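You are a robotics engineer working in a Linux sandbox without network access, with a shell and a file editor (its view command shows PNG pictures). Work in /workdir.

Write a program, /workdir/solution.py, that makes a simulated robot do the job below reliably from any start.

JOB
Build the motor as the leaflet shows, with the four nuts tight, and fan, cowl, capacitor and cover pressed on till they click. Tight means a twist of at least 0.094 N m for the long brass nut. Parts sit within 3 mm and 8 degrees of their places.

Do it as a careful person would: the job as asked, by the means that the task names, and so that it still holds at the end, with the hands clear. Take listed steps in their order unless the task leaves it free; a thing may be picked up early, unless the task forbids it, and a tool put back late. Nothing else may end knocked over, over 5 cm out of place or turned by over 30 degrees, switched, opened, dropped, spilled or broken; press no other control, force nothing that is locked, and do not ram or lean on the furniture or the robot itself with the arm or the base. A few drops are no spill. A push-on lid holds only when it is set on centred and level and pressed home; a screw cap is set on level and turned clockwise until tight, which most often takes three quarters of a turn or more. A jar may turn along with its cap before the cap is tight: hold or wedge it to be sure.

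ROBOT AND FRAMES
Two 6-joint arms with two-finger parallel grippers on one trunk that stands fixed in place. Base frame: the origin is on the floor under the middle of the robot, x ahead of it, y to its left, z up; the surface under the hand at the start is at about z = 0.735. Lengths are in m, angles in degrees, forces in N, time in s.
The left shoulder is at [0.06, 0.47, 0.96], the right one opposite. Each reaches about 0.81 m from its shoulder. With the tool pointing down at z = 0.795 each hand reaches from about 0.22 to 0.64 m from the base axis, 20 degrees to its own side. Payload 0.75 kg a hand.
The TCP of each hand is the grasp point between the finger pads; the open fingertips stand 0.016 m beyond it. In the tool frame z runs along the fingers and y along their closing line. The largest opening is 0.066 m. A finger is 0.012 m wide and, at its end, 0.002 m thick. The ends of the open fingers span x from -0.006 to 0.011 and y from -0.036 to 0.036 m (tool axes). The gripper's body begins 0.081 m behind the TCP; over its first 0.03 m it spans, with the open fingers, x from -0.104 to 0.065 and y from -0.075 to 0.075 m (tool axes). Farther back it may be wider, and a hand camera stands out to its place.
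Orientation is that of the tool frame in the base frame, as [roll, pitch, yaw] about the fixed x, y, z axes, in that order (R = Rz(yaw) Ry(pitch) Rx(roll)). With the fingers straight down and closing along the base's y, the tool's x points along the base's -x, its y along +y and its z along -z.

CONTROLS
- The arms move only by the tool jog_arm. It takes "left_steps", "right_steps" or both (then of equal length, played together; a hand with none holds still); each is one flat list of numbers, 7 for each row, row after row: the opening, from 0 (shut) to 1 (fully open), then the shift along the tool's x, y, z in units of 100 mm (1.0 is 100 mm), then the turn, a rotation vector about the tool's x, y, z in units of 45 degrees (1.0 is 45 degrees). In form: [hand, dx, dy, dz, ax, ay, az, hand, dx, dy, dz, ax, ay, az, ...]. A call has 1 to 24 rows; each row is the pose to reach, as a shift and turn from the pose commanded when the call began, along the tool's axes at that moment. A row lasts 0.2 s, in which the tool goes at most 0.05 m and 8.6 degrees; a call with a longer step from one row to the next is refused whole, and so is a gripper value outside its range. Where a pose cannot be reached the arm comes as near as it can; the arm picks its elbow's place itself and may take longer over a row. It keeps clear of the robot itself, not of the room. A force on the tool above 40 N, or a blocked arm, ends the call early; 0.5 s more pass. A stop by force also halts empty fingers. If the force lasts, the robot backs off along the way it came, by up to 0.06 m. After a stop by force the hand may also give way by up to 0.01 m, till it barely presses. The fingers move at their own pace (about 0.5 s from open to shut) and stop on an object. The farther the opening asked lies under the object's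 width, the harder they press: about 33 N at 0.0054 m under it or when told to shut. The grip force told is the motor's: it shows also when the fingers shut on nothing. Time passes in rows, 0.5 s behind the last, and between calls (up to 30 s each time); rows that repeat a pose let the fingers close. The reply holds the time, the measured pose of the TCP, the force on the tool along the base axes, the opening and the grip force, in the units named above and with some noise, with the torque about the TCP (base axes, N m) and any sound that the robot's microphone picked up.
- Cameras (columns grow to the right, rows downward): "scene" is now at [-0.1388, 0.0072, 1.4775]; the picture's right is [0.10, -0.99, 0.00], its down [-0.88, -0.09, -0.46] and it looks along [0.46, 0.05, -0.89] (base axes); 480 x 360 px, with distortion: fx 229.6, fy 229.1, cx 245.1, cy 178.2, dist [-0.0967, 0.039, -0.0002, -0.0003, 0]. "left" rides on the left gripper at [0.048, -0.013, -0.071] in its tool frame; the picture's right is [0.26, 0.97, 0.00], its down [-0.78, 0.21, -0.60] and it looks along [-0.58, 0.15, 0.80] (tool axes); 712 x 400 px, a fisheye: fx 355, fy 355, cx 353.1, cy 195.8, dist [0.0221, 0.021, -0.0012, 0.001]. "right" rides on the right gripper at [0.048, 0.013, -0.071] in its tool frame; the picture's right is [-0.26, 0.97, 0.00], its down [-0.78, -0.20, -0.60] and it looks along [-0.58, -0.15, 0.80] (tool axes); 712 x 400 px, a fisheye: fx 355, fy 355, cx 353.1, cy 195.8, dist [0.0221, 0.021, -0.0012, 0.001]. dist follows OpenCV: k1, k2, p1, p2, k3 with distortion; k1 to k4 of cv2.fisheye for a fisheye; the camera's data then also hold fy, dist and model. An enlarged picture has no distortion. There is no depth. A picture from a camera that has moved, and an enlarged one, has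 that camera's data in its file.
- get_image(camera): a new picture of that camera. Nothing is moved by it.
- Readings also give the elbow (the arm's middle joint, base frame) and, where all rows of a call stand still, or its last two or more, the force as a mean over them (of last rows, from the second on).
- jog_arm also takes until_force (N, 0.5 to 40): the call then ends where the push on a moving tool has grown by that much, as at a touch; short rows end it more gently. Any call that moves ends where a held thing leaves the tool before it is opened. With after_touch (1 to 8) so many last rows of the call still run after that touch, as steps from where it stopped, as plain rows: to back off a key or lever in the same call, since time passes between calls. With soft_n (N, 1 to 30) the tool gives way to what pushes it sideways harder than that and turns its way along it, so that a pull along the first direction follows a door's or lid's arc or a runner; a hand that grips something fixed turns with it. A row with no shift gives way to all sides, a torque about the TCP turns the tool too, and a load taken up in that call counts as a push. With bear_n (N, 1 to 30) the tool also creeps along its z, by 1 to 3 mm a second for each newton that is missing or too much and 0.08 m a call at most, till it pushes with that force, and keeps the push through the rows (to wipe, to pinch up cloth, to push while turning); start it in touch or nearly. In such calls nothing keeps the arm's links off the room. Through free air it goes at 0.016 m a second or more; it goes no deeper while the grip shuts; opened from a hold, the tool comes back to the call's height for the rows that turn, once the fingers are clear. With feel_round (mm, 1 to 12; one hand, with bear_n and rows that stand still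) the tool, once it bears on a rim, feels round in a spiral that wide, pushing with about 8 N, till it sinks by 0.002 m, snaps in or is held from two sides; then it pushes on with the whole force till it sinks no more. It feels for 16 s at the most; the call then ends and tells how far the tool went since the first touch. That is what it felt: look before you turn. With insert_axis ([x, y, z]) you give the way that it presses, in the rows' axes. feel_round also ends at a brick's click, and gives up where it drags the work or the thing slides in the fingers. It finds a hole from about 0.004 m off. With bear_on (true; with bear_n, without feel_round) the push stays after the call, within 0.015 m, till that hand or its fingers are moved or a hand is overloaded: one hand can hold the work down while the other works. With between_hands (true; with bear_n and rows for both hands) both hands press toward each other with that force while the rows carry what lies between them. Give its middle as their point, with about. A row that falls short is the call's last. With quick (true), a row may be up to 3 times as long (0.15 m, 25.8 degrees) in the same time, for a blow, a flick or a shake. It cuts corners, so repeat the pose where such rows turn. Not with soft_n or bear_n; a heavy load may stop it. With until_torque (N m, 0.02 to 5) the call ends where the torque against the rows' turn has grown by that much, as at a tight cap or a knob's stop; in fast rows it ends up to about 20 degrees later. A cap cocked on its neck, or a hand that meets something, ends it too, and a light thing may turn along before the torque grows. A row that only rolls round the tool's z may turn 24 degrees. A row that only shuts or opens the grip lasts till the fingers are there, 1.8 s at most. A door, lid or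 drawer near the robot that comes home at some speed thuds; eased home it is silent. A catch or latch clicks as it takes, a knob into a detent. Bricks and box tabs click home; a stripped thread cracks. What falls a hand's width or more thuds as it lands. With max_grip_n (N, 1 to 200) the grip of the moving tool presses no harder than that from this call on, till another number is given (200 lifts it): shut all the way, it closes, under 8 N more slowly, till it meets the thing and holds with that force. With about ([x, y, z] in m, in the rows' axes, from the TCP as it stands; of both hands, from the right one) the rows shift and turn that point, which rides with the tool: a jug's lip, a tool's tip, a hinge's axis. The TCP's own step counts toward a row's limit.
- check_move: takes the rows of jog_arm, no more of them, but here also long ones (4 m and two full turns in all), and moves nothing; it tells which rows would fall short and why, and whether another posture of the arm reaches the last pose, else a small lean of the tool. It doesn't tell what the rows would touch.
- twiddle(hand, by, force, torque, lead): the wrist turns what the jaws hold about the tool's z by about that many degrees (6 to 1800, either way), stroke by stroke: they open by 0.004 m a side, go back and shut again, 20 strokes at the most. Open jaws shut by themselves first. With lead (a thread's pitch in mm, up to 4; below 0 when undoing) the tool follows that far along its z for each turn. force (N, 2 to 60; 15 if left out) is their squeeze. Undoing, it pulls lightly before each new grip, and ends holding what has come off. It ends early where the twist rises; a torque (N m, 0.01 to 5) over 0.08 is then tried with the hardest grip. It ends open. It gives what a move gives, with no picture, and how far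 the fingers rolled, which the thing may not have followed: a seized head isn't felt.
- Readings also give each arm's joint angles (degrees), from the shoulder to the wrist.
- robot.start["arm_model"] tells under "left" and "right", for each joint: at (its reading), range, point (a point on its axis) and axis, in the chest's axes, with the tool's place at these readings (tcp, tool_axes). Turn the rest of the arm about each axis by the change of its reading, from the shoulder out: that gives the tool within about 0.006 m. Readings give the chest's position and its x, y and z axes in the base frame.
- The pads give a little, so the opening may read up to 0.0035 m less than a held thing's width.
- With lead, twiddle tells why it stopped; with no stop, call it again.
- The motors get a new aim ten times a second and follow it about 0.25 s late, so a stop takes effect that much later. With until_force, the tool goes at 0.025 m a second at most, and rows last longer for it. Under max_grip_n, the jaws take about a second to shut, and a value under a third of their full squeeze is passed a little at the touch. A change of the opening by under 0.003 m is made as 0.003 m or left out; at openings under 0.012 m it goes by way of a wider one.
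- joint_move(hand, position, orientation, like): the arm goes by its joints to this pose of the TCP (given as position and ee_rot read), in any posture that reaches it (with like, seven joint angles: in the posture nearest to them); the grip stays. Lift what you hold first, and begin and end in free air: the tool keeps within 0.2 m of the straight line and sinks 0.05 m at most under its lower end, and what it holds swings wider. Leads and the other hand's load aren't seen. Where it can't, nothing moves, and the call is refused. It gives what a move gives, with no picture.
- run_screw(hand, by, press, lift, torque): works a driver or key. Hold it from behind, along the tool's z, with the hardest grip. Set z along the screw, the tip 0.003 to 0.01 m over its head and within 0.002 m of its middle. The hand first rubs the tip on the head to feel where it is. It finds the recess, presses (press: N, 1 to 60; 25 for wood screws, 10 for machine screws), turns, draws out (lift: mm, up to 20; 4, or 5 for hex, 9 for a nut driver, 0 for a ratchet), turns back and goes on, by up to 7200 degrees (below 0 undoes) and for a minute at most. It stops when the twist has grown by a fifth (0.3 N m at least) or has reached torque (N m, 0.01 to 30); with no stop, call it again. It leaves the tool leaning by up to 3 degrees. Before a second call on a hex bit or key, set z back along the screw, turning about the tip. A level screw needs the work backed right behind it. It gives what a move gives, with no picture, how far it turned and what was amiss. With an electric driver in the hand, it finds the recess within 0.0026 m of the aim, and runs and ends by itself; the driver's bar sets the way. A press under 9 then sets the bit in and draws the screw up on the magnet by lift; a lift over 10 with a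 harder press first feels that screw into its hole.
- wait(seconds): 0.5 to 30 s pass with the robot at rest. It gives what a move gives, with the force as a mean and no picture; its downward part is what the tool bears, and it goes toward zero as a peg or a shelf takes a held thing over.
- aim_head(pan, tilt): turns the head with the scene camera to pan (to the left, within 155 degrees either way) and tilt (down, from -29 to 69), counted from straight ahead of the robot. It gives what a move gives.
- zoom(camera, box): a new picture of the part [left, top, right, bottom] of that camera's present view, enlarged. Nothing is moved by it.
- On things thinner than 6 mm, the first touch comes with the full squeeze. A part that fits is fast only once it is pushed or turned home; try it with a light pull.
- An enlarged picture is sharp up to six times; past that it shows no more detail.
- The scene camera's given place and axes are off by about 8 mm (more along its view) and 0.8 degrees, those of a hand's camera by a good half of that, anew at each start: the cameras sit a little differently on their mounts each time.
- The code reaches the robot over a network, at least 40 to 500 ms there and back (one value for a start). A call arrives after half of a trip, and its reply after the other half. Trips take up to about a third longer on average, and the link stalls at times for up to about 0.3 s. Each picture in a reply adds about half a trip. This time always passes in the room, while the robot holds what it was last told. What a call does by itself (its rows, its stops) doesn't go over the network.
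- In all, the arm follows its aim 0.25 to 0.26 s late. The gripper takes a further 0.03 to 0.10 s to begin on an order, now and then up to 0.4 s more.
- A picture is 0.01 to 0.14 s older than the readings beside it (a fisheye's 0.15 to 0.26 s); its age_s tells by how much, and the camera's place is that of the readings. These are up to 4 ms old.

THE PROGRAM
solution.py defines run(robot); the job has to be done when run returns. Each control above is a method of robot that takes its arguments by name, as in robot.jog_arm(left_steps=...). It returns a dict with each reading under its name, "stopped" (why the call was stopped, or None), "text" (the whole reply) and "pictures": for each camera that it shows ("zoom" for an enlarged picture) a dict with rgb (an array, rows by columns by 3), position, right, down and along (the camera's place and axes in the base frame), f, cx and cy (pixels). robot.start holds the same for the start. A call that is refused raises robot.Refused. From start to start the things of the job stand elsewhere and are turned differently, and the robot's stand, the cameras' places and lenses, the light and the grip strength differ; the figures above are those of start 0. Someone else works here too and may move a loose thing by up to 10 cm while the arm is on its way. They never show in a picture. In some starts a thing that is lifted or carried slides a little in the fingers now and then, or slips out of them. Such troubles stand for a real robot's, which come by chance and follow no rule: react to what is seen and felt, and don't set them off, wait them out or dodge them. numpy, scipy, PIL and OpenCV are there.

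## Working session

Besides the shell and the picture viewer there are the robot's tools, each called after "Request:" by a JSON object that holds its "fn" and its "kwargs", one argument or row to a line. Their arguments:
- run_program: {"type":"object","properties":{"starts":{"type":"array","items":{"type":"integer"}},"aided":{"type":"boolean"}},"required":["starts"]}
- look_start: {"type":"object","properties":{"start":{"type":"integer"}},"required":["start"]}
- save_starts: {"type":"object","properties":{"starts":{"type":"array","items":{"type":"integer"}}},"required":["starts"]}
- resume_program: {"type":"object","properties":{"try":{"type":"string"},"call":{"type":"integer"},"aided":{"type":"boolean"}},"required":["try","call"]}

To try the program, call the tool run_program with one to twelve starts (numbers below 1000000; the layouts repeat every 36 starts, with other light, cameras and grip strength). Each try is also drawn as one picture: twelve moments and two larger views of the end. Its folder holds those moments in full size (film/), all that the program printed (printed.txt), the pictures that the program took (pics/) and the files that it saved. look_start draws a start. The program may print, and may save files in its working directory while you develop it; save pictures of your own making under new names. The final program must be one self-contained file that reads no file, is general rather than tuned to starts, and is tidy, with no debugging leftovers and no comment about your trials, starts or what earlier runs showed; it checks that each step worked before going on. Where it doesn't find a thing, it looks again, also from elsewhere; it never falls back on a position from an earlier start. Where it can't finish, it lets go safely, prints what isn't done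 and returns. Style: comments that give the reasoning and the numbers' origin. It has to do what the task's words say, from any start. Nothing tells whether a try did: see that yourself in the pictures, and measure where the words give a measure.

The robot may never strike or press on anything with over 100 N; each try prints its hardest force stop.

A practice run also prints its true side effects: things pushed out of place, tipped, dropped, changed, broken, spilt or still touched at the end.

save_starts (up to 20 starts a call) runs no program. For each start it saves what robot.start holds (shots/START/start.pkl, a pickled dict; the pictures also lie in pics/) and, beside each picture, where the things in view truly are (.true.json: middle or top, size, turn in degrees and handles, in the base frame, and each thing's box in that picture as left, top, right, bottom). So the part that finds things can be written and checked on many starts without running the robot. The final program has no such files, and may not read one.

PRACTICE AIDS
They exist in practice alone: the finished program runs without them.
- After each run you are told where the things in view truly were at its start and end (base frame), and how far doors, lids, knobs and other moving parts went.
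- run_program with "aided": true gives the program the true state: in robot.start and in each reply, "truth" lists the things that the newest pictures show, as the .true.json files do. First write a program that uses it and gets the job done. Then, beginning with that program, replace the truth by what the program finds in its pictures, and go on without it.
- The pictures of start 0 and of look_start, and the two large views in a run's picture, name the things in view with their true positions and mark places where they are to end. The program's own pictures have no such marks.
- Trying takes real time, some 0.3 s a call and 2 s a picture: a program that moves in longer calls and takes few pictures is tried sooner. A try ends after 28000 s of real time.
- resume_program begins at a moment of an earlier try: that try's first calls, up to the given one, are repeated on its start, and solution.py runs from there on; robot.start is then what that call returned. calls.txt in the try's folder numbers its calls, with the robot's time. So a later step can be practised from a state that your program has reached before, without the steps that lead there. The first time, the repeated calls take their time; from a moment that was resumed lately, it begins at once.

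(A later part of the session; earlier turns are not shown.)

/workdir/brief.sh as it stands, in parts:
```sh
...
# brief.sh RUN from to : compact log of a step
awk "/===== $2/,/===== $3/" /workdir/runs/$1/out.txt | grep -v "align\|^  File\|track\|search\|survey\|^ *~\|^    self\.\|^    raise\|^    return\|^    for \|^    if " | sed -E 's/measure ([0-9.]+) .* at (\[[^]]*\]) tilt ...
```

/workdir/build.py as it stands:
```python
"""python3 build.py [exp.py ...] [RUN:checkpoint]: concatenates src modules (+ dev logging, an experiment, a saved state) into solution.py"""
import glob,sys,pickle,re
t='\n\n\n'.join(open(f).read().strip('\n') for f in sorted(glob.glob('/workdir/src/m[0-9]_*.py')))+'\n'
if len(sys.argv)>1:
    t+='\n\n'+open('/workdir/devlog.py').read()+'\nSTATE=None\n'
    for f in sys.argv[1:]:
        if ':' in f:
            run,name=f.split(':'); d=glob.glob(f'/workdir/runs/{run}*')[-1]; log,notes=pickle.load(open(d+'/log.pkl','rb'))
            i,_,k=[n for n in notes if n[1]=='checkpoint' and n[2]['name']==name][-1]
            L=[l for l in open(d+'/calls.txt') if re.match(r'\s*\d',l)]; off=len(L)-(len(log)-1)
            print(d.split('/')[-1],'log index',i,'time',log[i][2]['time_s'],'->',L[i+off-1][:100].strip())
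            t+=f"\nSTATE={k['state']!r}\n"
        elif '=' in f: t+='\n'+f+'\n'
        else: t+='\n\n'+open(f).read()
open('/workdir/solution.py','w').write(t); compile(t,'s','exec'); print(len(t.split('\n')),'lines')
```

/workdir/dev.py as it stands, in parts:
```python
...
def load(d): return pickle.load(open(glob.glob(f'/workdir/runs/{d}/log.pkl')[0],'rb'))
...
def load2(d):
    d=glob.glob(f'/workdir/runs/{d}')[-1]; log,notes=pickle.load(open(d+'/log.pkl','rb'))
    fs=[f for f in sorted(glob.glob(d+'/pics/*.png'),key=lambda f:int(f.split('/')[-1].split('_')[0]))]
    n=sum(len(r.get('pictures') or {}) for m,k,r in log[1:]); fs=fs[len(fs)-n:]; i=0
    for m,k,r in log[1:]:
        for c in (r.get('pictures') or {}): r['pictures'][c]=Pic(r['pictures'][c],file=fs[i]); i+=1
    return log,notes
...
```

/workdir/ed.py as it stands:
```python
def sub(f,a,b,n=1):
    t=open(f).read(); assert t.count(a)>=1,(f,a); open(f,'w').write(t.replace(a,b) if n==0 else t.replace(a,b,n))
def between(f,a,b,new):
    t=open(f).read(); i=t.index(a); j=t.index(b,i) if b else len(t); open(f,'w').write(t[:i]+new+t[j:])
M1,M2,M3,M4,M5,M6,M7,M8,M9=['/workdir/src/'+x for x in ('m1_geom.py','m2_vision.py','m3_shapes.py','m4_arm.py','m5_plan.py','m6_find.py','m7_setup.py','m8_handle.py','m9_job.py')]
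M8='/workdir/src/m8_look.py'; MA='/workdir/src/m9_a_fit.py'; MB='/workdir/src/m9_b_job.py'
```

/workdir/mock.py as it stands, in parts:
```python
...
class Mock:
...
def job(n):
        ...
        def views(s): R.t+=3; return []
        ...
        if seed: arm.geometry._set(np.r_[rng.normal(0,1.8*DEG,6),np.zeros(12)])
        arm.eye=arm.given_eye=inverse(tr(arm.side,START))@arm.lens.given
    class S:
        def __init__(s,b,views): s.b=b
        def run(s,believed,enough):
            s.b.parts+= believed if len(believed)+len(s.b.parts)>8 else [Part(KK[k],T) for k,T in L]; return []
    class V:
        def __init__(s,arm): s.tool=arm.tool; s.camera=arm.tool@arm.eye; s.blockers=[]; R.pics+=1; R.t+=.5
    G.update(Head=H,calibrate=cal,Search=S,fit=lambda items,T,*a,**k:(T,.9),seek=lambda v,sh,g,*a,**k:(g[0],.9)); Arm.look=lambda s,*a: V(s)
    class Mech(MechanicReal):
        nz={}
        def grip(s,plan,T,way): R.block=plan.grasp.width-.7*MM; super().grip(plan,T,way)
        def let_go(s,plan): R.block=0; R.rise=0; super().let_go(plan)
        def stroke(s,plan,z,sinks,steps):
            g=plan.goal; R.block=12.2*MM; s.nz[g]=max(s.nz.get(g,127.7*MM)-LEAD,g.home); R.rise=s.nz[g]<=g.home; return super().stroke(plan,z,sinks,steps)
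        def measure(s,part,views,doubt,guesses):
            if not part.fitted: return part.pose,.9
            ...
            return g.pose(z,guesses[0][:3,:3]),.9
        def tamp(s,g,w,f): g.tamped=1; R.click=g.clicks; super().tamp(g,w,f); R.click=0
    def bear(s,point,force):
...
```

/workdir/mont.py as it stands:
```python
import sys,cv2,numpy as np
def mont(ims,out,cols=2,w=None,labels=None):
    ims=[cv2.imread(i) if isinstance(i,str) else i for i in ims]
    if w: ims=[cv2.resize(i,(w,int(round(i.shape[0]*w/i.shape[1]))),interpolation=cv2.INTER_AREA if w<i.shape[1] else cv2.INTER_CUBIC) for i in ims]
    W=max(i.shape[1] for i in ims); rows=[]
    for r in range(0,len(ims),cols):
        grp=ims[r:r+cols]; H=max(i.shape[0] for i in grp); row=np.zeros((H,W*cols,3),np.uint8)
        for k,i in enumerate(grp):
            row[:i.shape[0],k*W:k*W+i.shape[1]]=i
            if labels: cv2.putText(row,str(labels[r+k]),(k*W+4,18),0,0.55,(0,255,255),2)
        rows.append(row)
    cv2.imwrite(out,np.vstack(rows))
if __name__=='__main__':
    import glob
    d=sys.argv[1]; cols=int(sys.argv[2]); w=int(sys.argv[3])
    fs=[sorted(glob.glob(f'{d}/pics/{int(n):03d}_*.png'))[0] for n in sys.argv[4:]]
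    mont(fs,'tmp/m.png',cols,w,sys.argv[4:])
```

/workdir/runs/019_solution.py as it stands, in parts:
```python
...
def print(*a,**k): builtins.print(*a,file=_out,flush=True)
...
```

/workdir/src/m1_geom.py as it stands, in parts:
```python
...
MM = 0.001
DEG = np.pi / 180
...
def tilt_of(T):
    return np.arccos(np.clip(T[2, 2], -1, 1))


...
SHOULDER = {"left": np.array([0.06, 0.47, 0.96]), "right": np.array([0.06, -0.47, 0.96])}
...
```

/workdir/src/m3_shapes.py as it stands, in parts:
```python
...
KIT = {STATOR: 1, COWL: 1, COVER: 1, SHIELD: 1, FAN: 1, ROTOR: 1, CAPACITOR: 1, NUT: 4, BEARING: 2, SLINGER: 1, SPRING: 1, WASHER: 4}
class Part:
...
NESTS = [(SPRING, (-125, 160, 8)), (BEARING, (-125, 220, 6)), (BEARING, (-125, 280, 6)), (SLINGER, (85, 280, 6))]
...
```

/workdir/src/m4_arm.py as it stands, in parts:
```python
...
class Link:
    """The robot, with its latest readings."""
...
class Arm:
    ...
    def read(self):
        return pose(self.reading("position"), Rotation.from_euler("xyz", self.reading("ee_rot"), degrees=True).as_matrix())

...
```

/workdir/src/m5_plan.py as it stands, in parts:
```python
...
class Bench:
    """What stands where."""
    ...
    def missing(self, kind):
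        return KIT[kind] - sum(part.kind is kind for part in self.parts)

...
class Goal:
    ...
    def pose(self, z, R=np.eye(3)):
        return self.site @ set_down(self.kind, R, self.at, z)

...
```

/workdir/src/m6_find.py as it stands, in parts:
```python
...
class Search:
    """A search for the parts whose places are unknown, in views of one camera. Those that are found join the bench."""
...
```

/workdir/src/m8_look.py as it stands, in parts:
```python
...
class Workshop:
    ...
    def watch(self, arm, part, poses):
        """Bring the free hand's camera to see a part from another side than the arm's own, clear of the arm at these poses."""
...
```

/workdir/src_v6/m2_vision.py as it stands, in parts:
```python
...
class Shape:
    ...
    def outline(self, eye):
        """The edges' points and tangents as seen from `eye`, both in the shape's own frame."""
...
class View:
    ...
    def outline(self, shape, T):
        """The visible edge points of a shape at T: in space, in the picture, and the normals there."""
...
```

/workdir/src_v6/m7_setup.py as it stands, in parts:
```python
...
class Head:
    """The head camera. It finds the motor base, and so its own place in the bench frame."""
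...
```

```bash
cd /workdir && python3 - <<'EOF'
from ed import *
sub('/workdir/mock.py',"        def tamp(s,g,w,f)","        def watch(s,arm,part,poses):\n            super().watch(arm,part,poses)\n            if len(s.eyes)<2: G['print']('no watcher',part.kind.name,arm.side)\n        def tamp(s,g,w,f)")
EOF
(timeout 570 python3 -u mock.py 0 4 9 > tmp/mk1.txt 2>&1 &); timeout 570 python3 -u mock.py 3 6 10 > tmp/mk2.txt 2>&1; sleep 5; cat tmp/mk1.txt tmp/mk2.txt | cut -c1-200
```

```text
== 0 0 [0.39 0.05] sim 94 s, calls 15, pics 3, cpu 6, arms apart 431 at 91
Traceback (most recent call last):
  File "/workdir/mock.py", line 68, in job
    try: run(R)
         ~~~^^^
  File "/workdir/src/m9_b_job.py", line 140, in run
    mechanic.persist(lambda attempt: mechanic.put_in(goal, attempt))
    ~~~~~~~~~~~~~~~~^^^^^^^^^^^^^^^^^^^^^^^^^^^^^^^^^^^^^^^^^^^^^^^^
  File "/workdir/src/m9_a_fit.py", line 353, in persist
    return work(attempt)
  File "/workdir/src/m9_b_job.py", line 140, in <lambda>
    mechanic.persist(lambda attempt: mechanic.put_in(goal, attempt))
                                     ~~~~~~~~~~~~~~~^^^^^^^^^^^^^^^
  File "/workdir/src/m9_a_fit.py", line 363, in put_in
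    self.insert(self.fetch(goal, afresh=attempt % 3 == 2 and goal.kind is not ROTOR))  # which cannot stand
    ~~~~~~~~~~~^^^^^^^^^^^^^^^^^^^^^^^^^^^^^^^^^^^^^^^^^^^^^^^^^^^^^^^^^^^^^^^^^^^^^^
  File "/workdir/src/m9_a_fit.py", line 222, in insert
    self.bring(plan, goal.entry)
    ~~~~~~~~~~^^^^^^^^^^^^^^^^^^
  File "/workdir/src/m9_a_fit.py", line 163, in bring
    self.track_motor(arm)
    ~~~~~~~~~~~~~~~~^^^^^
  File "/workdir/src/m8_look.py", line 192, in track_motor
    X, agree = self.find_motor(view, doubt, WIDE)
               ~~~~~~~~~~~~~~~^^^^^^^^^^^^^^^^^^^
  File "/workdir/src/m8_look.py", line 186, in find_motor
    found = fit([(view, motor)], X, doubt, reaches) if len(view.outline(motor, X)[0]) > 60 else (X, 0.0)
                                                           ^^^^^^^^^^^^
AttributeError: 'V' object has no attribute 'outline'

== 0 4 [0.54 0.  ] sim 91 s, calls 13, pics 3, cpu 3, arms apart 409 at 88
Traceback (most recent call last):
  File "/workdir/mock.py", line 68, in job
    try: run(R)
         ~~~^^^
  File "/workdir/src/m9_b_job.py", line 140, in run
    mechanic.persist(lambda attempt: mechanic.put_in(goal, attempt))
    ~~~~~~~~~~~~~~~~^^^^^^^^^^^^^^^^^^^^^^^^^^^^^^^^^^^^^^^^^^^^^^^^
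  File "/workdir/src/m9_a_fit.py", line 353, in persist
    return work(attempt)
  File "/workdir/src/m9_b_job.py", line 140, in <lambda>
    mechanic.persist(lambda attempt: mechanic.put_in(goal, attempt))
                                     ~~~~~~~~~~~~~~~^^^^^^^^^^^^^^^
  File "/workdir/src/m9_a_fit.py", line 363, in put_in
    self.insert(self.fetch(goal, afresh=attempt % 3 == 2 and goal.kind is not ROTOR))  # which cannot stand
    ~~~~~~~~~~~^^^^^^^^^^^^^^^^^^^^^^^^^^^^^^^^^^^^^^^^^^^^^^^^^^^^^^^^^^^^^^^^^^^^^^
  File "/workdir/src/m9_a_fit.py", line 222, in insert
    self.bring(plan, goal.entry)
    ~~~~~~~~~~^^^^^^^^^^^^^^^^^^
  File "/workdir/src/m9_a_fit.py", line 163, in bring
    self.track_motor(arm)
    ~~~~~~~~~~~~~~~~^^^^^
  File "/workdir/src/m8_look.py", line 192, in track_motor
    X, agree = self.find_motor(view, doubt, WIDE)
               ~~~~~~~~~~~~~~~^^^^^^^^^^^^^^^^^^^
  File "/workdir/src/m8_look.py", line 186, in find_motor
    found = fit([(view, motor)], X, doubt, reaches) if len(view.outline(motor, X)[0]) > 60 else (X, 0.0)
                                                           ^^^^^^^^^^^^
AttributeError: 'V' object has no attribute 'outline'

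== 0 9 [ 0.54 -0.05] sim 91 s, calls 13, pics 3, cpu 4, arms apart 359 at 88
Traceback (most recent call last):
  File "/workdir/mock.py", line 68, in job
    try: run(R)
         ~~~^^^
  File "/workdir/src/m9_b_job.py", line 140, in run
    mechanic.persist(lambda attempt: mechanic.put_in(goal, attempt))
    ~~~~~~~~~~~~~~~~^^^^^^^^^^^^^^^^^^^^^^^^^^^^^^^^^^^^^^^^^^^^^^^^
  File "/workdir/src/m9_a_fit.py", line 353, in persist
    return work(attempt)
  File "/workdir/src/m9_b_job.py", line 140, in <lambda>
    mechanic.persist(lambda attempt: mechanic.put_in(goal, attempt))
                                     ~~~~~~~~~~~~~~~^^^^^^^^^^^^^^^
  File "/workdir/src/m9_a_fit.py", line 363, in put_in
    self.insert(self.fetch(goal, afresh=attempt % 3 == 2 and goal.kind is not ROTOR))  # which cannot stand
    ~~~~~~~~~~~^^^^^^^^^^^^^^^^^^^^^^^^^^^^^^^^^^^^^^^^^^^^^^^^^^^^^^^^^^^^^^^^^^^^^^
  File "/workdir/src/m9_a_fit.py", line 222, in insert
    self.bring(plan, goal.entry)
    ~~~~~~~~~~^^^^^^^^^^^^^^^^^^
  File "/workdir/src/m9_a_fit.py", line 163, in bring
    self.track_motor(arm)
    ~~~~~~~~~~~~~~~~^^^^^
  File "/workdir/src/m8_look.py", line 192, in track_motor
    X, agree = self.find_motor(view, doubt, WIDE)
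               ~~~~~~~~~~~~~~~^^^^^^^^^^^^^^^^^^^
  File "/workdir/src/m8_look.py", line 186, in find_motor
    found = fit([(view, motor)], X, doubt, reaches) if len(view.outline(motor, X)[0]) > 60 else (X, 0.0)
                                                           ^^^^^^^^^^^^
AttributeError: 'V' object has no attribute 'outline'

== 0 3 [0.44 0.1 ] sim 93 s, calls 14, pics 3, cpu 4, arms apart 487 at 90
Traceback (most recent call last):
  File "/workdir/mock.py", line 68, in job
    try: run(R)
         ~~~^^^
  File "/workdir/src/m9_b_job.py", line 140, in run
    mechanic.persist(lambda attempt: mechanic.put_in(goal, attempt))
    ~~~~~~~~~~~~~~~~^^^^^^^^^^^^^^^^^^^^^^^^^^^^^^^^^^^^^^^^^^^^^^^^
  File "/workdir/src/m9_a_fit.py", line 353, in persist
    return work(attempt)
  File "/workdir/src/m9_b_job.py", line 140, in <lambda>
    mechanic.persist(lambda attempt: mechanic.put_in(goal, attempt))
                                     ~~~~~~~~~~~~~~~^^^^^^^^^^^^^^^
  File "/workdir/src/m9_a_fit.py", line 363, in put_in
    self.insert(self.fetch(goal, afresh=attempt % 3 == 2 and goal.kind is not ROTOR))  # which cannot stand
    ~~~~~~~~~~~^^^^^^^^^^^^^^^^^^^^^^^^^^^^^^^^^^^^^^^^^^^^^^^^^^^^^^^^^^^^^^^^^^^^^^
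  File "/workdir/src/m9_a_fit.py", line 222, in insert
    self.bring(plan, goal.entry)
    ~~~~~~~~~~^^^^^^^^^^^^^^^^^^
  File "/workdir/src/m9_a_fit.py", line 163, in bring
    self.track_motor(arm)
    ~~~~~~~~~~~~~~~~^^^^^
  File "/workdir/src/m8_look.py", line 192, in track_motor
    X, agree = self.find_motor(view, doubt, WIDE)
               ~~~~~~~~~~~~~~~^^^^^^^^^^^^^^^^^^^
  File "/workdir/src/m8_look.py", line 186, in find_motor
    found = fit([(view, motor)], X, doubt, reaches) if len(view.outline(motor, X)[0]) > 60 else (X, 0.0)
                                                           ^^^^^^^^^^^^
AttributeError: 'V' object has no attribute 'outline'

== 0 6 [0.49 0.  ] sim 96 s, calls 14, pics 3, cpu 5, arms apart 389 at 93
Traceback (most recent call last):
  File "/workdir/mock.py", line 68, in job
    try: run(R)
         ~~~^^^
  File "/workdir/src/m9_b_job.py", line 140, in run
    mechanic.persist(lambda attempt: mechanic.put_in(goal, attempt))
    ~~~~~~~~~~~~~~~~^^^^^^^^^^^^^^^^^^^^^^^^^^^^^^^^^^^^^^^^^^^^^^^^
  File "/workdir/src/m9_a_fit.py", line 353, in persist
    return work(attempt)
  File "/workdir/src/m9_b_job.py", line 140, in <lambda>
    mechanic.persist(lambda attempt: mechanic.put_in(goal, attempt))
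                                     ~~~~~~~~~~~~~~~^^^^^^^^^^^^^^^
  File "/workdir/src/m9_a_fit.py", line 363, in put_in
    self.insert(self.fetch(goal, afresh=attempt % 3 == 2 and goal.kind is not ROTOR))  # which cannot stand
    ~~~~~~~~~~~^^^^^^^^^^^^^^^^^^^^^^^^^^^^^^^^^^^^^^^^^^^^^^^^^^^^^^^^^^^^^^^^^^^^^^
  File "/workdir/src/m9_a_fit.py", line 222, in insert
    self.bring(plan, goal.entry)
    ~~~~~~~~~~^^^^^^^^^^^^^^^^^^
  File "/workdir/src/m9_a_fit.py", line 163, in bring
    self.track_motor(arm)
    ~~~~~~~~~~~~~~~~^^^^^
  File "/workdir/src/m8_look.py", line 192, in track_motor
    X, agree = self.find_motor(view, doubt, WIDE)
               ~~~~~~~~~~~~~~~^^^^^^^^^^^^^^^^^^^
  File "/workdir/src/m8_look.py", line 186, in find_motor
    found = fit([(view, motor)], X, doubt, reaches) if len(view.outline(motor, X)[0]) > 60 else (X, 0.0)
                                                           ^^^^^^^^^^^^
AttributeError: 'V' object has no attribute 'outline'

== 0 10 [0.49 0.05] sim 91 s, calls 13, pics 3, cpu 5, arms apart 436 at 88
Traceback (most recent call last):
  File "/workdir/mock.py", line 68, in job
    try: run(R)
         ~~~^^^
  File "/workdir/src/m9_b_job.py", line 140, in run
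    mechanic.persist(lambda attempt: mechanic.put_in(goal, attempt))
    ~~~~~~~~~~~~~~~~^^^^^^^^^^^^^^^^^^^^^^^^^^^^^^^^^^^^^^^^^^^^^^^^
  File "/workdir/src/m9_a_fit.py", line 353, in persist
    return work(attempt)
  File "/workdir/src/m9_b_job.py", line 140, in <lambda>
    mechanic.persist(lambda attempt: mechanic.put_in(goal, attempt))
                                     ~~~~~~~~~~~~~~~^^^^^^^^^^^^^^^
  File "/workdir/src/m9_a_fit.py", line 363, in put_in
    self.insert(self.fetch(goal, afresh=attempt % 3 == 2 and goal.kind is not ROTOR))  # which cannot stand
    ~~~~~~~~~~~^^^^^^^^^^^^^^^^^^^^^^^^^^^^^^^^^^^^^^^^^^^^^^^^^^^^^^^^^^^^^^^^^^^^^^
  File "/workdir/src/m9_a_fit.py", line 222, in insert
    self.bring(plan, goal.entry)
    ~~~~~~~~~~^^^^^^^^^^^^^^^^^^
  File "/workdir/src/m9_a_fit.py", line 163, in bring
    self.track_motor(arm)
    ~~~~~~~~~~~~~~~~^^^^^
  File "/workdir/src/m8_look.py", line 192, in track_motor
    X, agree = self.find_motor(view, doubt, WIDE)
               ~~~~~~~~~~~~~~~^^^^^^^^^^^^^^^^^^^
  File "/workdir/src/m8_look.py", line 186, in find_motor
    found = fit([(view, motor)], X, doubt, reaches) if len(view.outline(motor, X)[0]) > 60 else (X, 0.0)
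                                                           ^^^^^^^^^^^^
AttributeError: 'V' object has no attribute 'outline'
```

```bash
cd /workdir && python3 - <<'EOF'
from ed import *
sub('/workdir/mock.py',"    G.update(Head=H","        def outline(s,*a): return [[0]*99]\n    G.update(Head=H")
EOF
(timeout 575 python3 -u mock.py 0 4 9 > tmp/mk1.txt 2>&1 &); timeout 575 python3 -u mock.py 3 6 10 > tmp/mk2.txt 2>&1; sleep 2; cat tmp/mk1.txt tmp/mk2.txt | cut -c1-160 | head -70
```

```text
== 0 0 [0.39 0.05] sim 2418 s, calls 925, pics 268, cpu 116, arms apart 54 at 395
== 0 4 [0.54 0.  ] sim 2454 s, calls 963, pics 271, cpu 164, arms apart 50 at 2322
  plan t=169 stator left lean 55 head -0 cost 11.3 drag [-48.17  63.87   0.  ]
  plan t=2322 capacitor right lean 15 head 45 cost 3.9 -> spot [-120.    0.] lying False tilt 0
  carry capacitor right lean 15 head 45 cost 3.5 -> spot [-120.    0.] lying False tilt 0
== 0 3 [0.44 0.1 ] sim 337 s, calls 95, pics 37, cpu 41, arms apart 63 at 99
no rotor is to be had; trying again
no rotor is to be had; trying again
no rotor is to be had; trying again
no rotor is to be had; trying again
no rotor is to be had; trying again
no rotor is to be had; trying again
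no rotor is to be had; trying again
no rotor is to be had; trying again
Not done: rotor, upper bearing, top end shield, washers, nuts, slinger ring, fan, cowl, cover, capacitor (no rotor is to be had).
== 0 6 [0.49 0.  ] sim 2522 s, calls 990, pics 274, cpu 188, arms apart 49 at 1012
  plan t=176 stator left lean 75 head -135 cost 24.5 drag [-77.04 116.9    0.  ] above -> spot [-120.   40.] lying False tilt 0
  carry stator left lean 75 head -135 cost 10.0 -> spot [-120.   40.] lying False tilt 0
  plan t=2385 capacitor right lean 35 head 75 cost 6.5 -> spot [-120.    0.] lying False tilt 8
  carry capacitor right lean 35 head 75 cost 4.3 -> spot [-120.    0.] lying False tilt 8
== 0 10 [0.49 0.05] sim 2400 s, calls 937, pics 268, cpu 104, arms apart 52 at 2244
```

```bash
cd /workdir && cat > tmp/t6.py <<'EOF'
from dev import *
M,L=pickle.load(open('tmp/lay3.pkl','rb'))
for k,T in L:
    if k=='rotor': print(M,T, (T[:3,3]+M-SHOULDER['left']), np.linalg.norm((T[:3,3]+M-SHOULDER['left'])[:2]))
log,notes=load2('019_start39')
print([ (t['name'],t.get('middle') or t.get('top')) for t in log[0][2]['truth'] if 'rotor' in t['name']])
import glob,re
for d in sorted(glob.glob('runs/01[89]_*')):
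    t=open(d+'/out.txt').read()
    for m in re.finditer("robot's body",t): print(d,t[max(0,m.start()-150):m.end()+50].replace('\n','|')); break
EOF
python3 - < tmp/t6.py; cat tmp/mk1.txt | tail -n 5
```

```text
[0.44 0.1  0.75] [[-1.    0.   -0.02  0.25]
 [-0.02 -0.01  1.    0.18]
 [ 0.    1.    0.01  0.  ]
 [ 0.    0.    0.    1.  ]] [ 0.63 -0.19 -0.21] 0.6602659448189828
[('small rotor', None)]
== 0 0 [0.39 0.05] sim 2418 s, calls 925, pics 268, cpu 116, arms apart 54 at 395
== 0 4 [0.54 0.  ] sim 2454 s, calls 963, pics 271, cpu 164, arms apart 50 at 2322
  plan t=169 stator left lean 55 head -0 cost 11.3 drag [-48.17  63.87   0.  ]
  plan t=2322 capacitor right lean 15 head 45 cost 3.9 -> spot [-120.    0.] lying False tilt 0
  carry capacitor right lean 15 head 45 cost 3.5 -> spot [-120.    0.] lying False tilt 0Traceback (most recent call last):
  File "<stdin>", line 9, in <module>
NotADirectoryError: [Errno 20] Not a directory: 'runs/018_solution.py/out.txt'
```

```bash
cd /workdir && cat > tmp/t7.py <<'EOF'
from dev import *
log,notes=load('019_start39')
print(log[0][2]['truth'][:3]); print([t['name'] for t in log[0][2]['truth']])
EOF
python3 - < tmp/t7.py | cut -c1-1500; cat trk.py | head -20
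```

```text
[{'name': 'wave spring', 'centre': [0.317, 0.26, 0.756], 'size': [0.026, 0.026, 0.002], 'yaw': -90.0, 'tilt': 0, 'foot_top_z': [0.755, 0.757]}, {'name': 'small ball bearing', 'centre': [0.317, 0.32, 0.757], 'size': [0.026, 0.026, 0.008], 'yaw': -90.0, 'tilt': 0, 'foot_top_z': [0.753, 0.761]}, {'name': 'small ball bearing', 'centre': [0.317, 0.38, 0.757], 'size': [0.026, 0.026, 0.008], 'yaw': -90.0, 'tilt': 0, 'foot_top_z': [0.753, 0.761]}]
['wave spring', 'small ball bearing', 'small ball bearing', 'small stator', 'small rotor', 'top end shield', 'tie rod washer', 'tie rod washer', 'tie rod washer', 'tie rod washer', 'slinger ring', 'long brass nut', 'long brass nut', 'long brass nut', 'long brass nut', 'cooling fan']
"""python3 trk.py RUN name i0 i1: truth of named things (mm, rel. motor) + gripper widths"""
import sys,pickle,glob,numpy as np
log,notes=pickle.load(open(glob.glob(f'/workdir/runs/{sys.argv[1]}')[-1]+'/log.pkl','rb'))
M=np.array([t for t in log[0][2]['truth'] if 'wave' in t['name']][0]['centre'])+[0.125,-0.16,-0.009]
for i in range(int(sys.argv[3]),int(sys.argv[4])+1):
    m,k,r=log[i]
    if m in('zoom','get_image'): continue
    x=[(*np.round((np.array(t['centre'])-M)*1000).astype(int).tolist(),t['tilt']) for t in r.get('truth',[]) if sys.argv[2] in t['name']]
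    print(i,m[:4],'%.0f'%r['time_s'],''.join(s[0].upper() for s in('left','right') if k.get(s+'_steps')),'w %.1f %.1f'%(r['left_gripper_width']*1000,r['right_gripper_width']*1000),x,r.get('heard',''),r.get('stopped') or '')
```

```bash
cd /workdir && cat > tmp/t7.py <<'EOF'
import pickle,glob,numpy as np
for d in sorted(glob.glob('runs/01[789]_start*')):
    try: log,notes=pickle.load(open(d+'/log.pkl','rb'))
    except Exception: continue
    last={}; out=[]
    H=[None]*len(log); h=None
    for i,(m,k,r) in enumerate(log):
        if 'left_position' in r: h=np.array([r['left_position'],r['right_position']]); t=r['time_s']
        H[i]=(h,t)
    for i,(m,k,r) in enumerate(log):
        tr=r.get('truth') or []
        names=[x['name'] for x in tr]
        for x in tr:
            n=x['name']
            if 'centre' not in x or any(w in n for w in('nut','washer','bearing')): continue
            c=np.array(x['centre'])
            if n in last:
                j,c0=last[n]
                if np.linalg.norm(c-c0)>0.012:
                    near=min(np.linalg.norm(H[a][0]-c0,axis=1).min() for a in range(max(j-1,0),i+1))
                    if near>0.09 and c0[2]<0.83: out.append(f"{n} t={H[i][1]:.0f} by {np.round((c-c0)*1000)} near {near:.2f}")
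            last[n]=(i,c)
    if out: print(d[5:],out[:4])
print(sorted(last))
EOF
python3 - < tmp/t7.py | cut -c1-400
```

```text
018_start8 ['small rotor t=301 by [  0.   1. -14.] near 0.13']
019_start17 ['cooling fan t=607 by [ 95. -27.   0.] near 0.12']
['cooling fan', 'slinger ring', 'small rotor', 'small stator', 'top end shield', 'wave spring']
```

```bash
cd /workdir && grep -l "surv" tmp/*.py *.py; cat > tmp/t8.py <<'EOF'
# head survey regression on the first survey of the 019 runs
from dev import *
import builtins,sys,dev
dev.print=lambda *a,**k:None
for run in RUNS:
    log,notes=load2(run)
    class Rb:
        start=log[0][2]; i=0
        class Refused(Exception): pass
        def note(s,*a,**k): pass
        def __getattr__(s,n):
            def f(**k):
                Rb.i+=1
                while log[Rb.i][0]!=n or (n in('zoom','get_image') and log[Rb.i][1]['camera']!='scene'): Rb.i+=1
                rep=dict(log[Rb.i][2])
                if rep.get('pictures'): rep['pictures']={c:{**p,'rgb':p['rgb']} for c,p in rep['pictures'].items()}
                return rep
            return f
    link=Link(Rb()); h=Head(link); b=Bench(h.stand); t=time.time()
    hints=Search(b,h.views()).run([Part(kind,pose(np.array(at)*MM)) for kind,at in NESTS],0.45)
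    builtins.print(run,'%.0f s'%(time.time()-t),'missing',[k.name for k in KIT if b.missing(k)],'tilted',[(p.kind.name,round(tilt_of(p.pose)/DEG)) for p in b.parts if tilt_of(p.pose)>5*DEG],'hints',len(hints))
EOF
(echo "RUNS=['019_start%d'%k for k in (17,18,37,38,42,43)]"; cat tmp/t8.py) | python3 - 2>&1 | cut -c1-220; for r in 17 18 37 38 42 43; do grep -m1 "survey: missing" runs/019_start$r/out.txt | cut -c1-60; grep -m1 -B30 "survey: missing" runs/019_start$r/out.txt | grep -c search; done
```

```text
tmp/e1.py
tmp/e2.py
tmp/f0.py
tmp/f1.py
tmp/f2.py
tmp/f3.py
tmp/f4.py
tmp/v1.py
exp11.py
solution.py
019_start17 14 s missing ['top end shield'] tilted [] hints 5
019_start18 15 s missing [] tilted [('stator', 22)] hints 8
019_start37 15 s missing ['slinger ring'] tilted [('cover', 21)] hints 6
019_start38 16 s missing ['top end shield', 'rotor', 'capacitor'] tilted [('cowl', 22), ('nut', 90)] hints 10
019_start42 20 s missing [] tilted [('stator', 22), ('nut', 90)] hints 5
019_start43 19 s missing [] tilted [('cowl', 90), ('cover', 24)] hints 9
survey: missing ['bearing', 'slinger ring'] [('stato', [153,
11
survey: missing ['bearing', 'slinger ring'] [('stato', [158,
8
survey: missing [] [('stato', [-136, 88, -1], 0), ('cowl', [
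4
survey: missing ['bearing', 'slinger ring'] [('stato', [20, 
13
survey: missing ['bearing', 'slinger ring'] [('stato', [158,
8
survey: missing ['bearing', 'slinger ring'] [('stato', [-134
8
```

```bash
cd /workdir && python3 build.py exp11.py CAP=4000 "NUTS='full'" TRIES=5
```

```text
2702 lines
```

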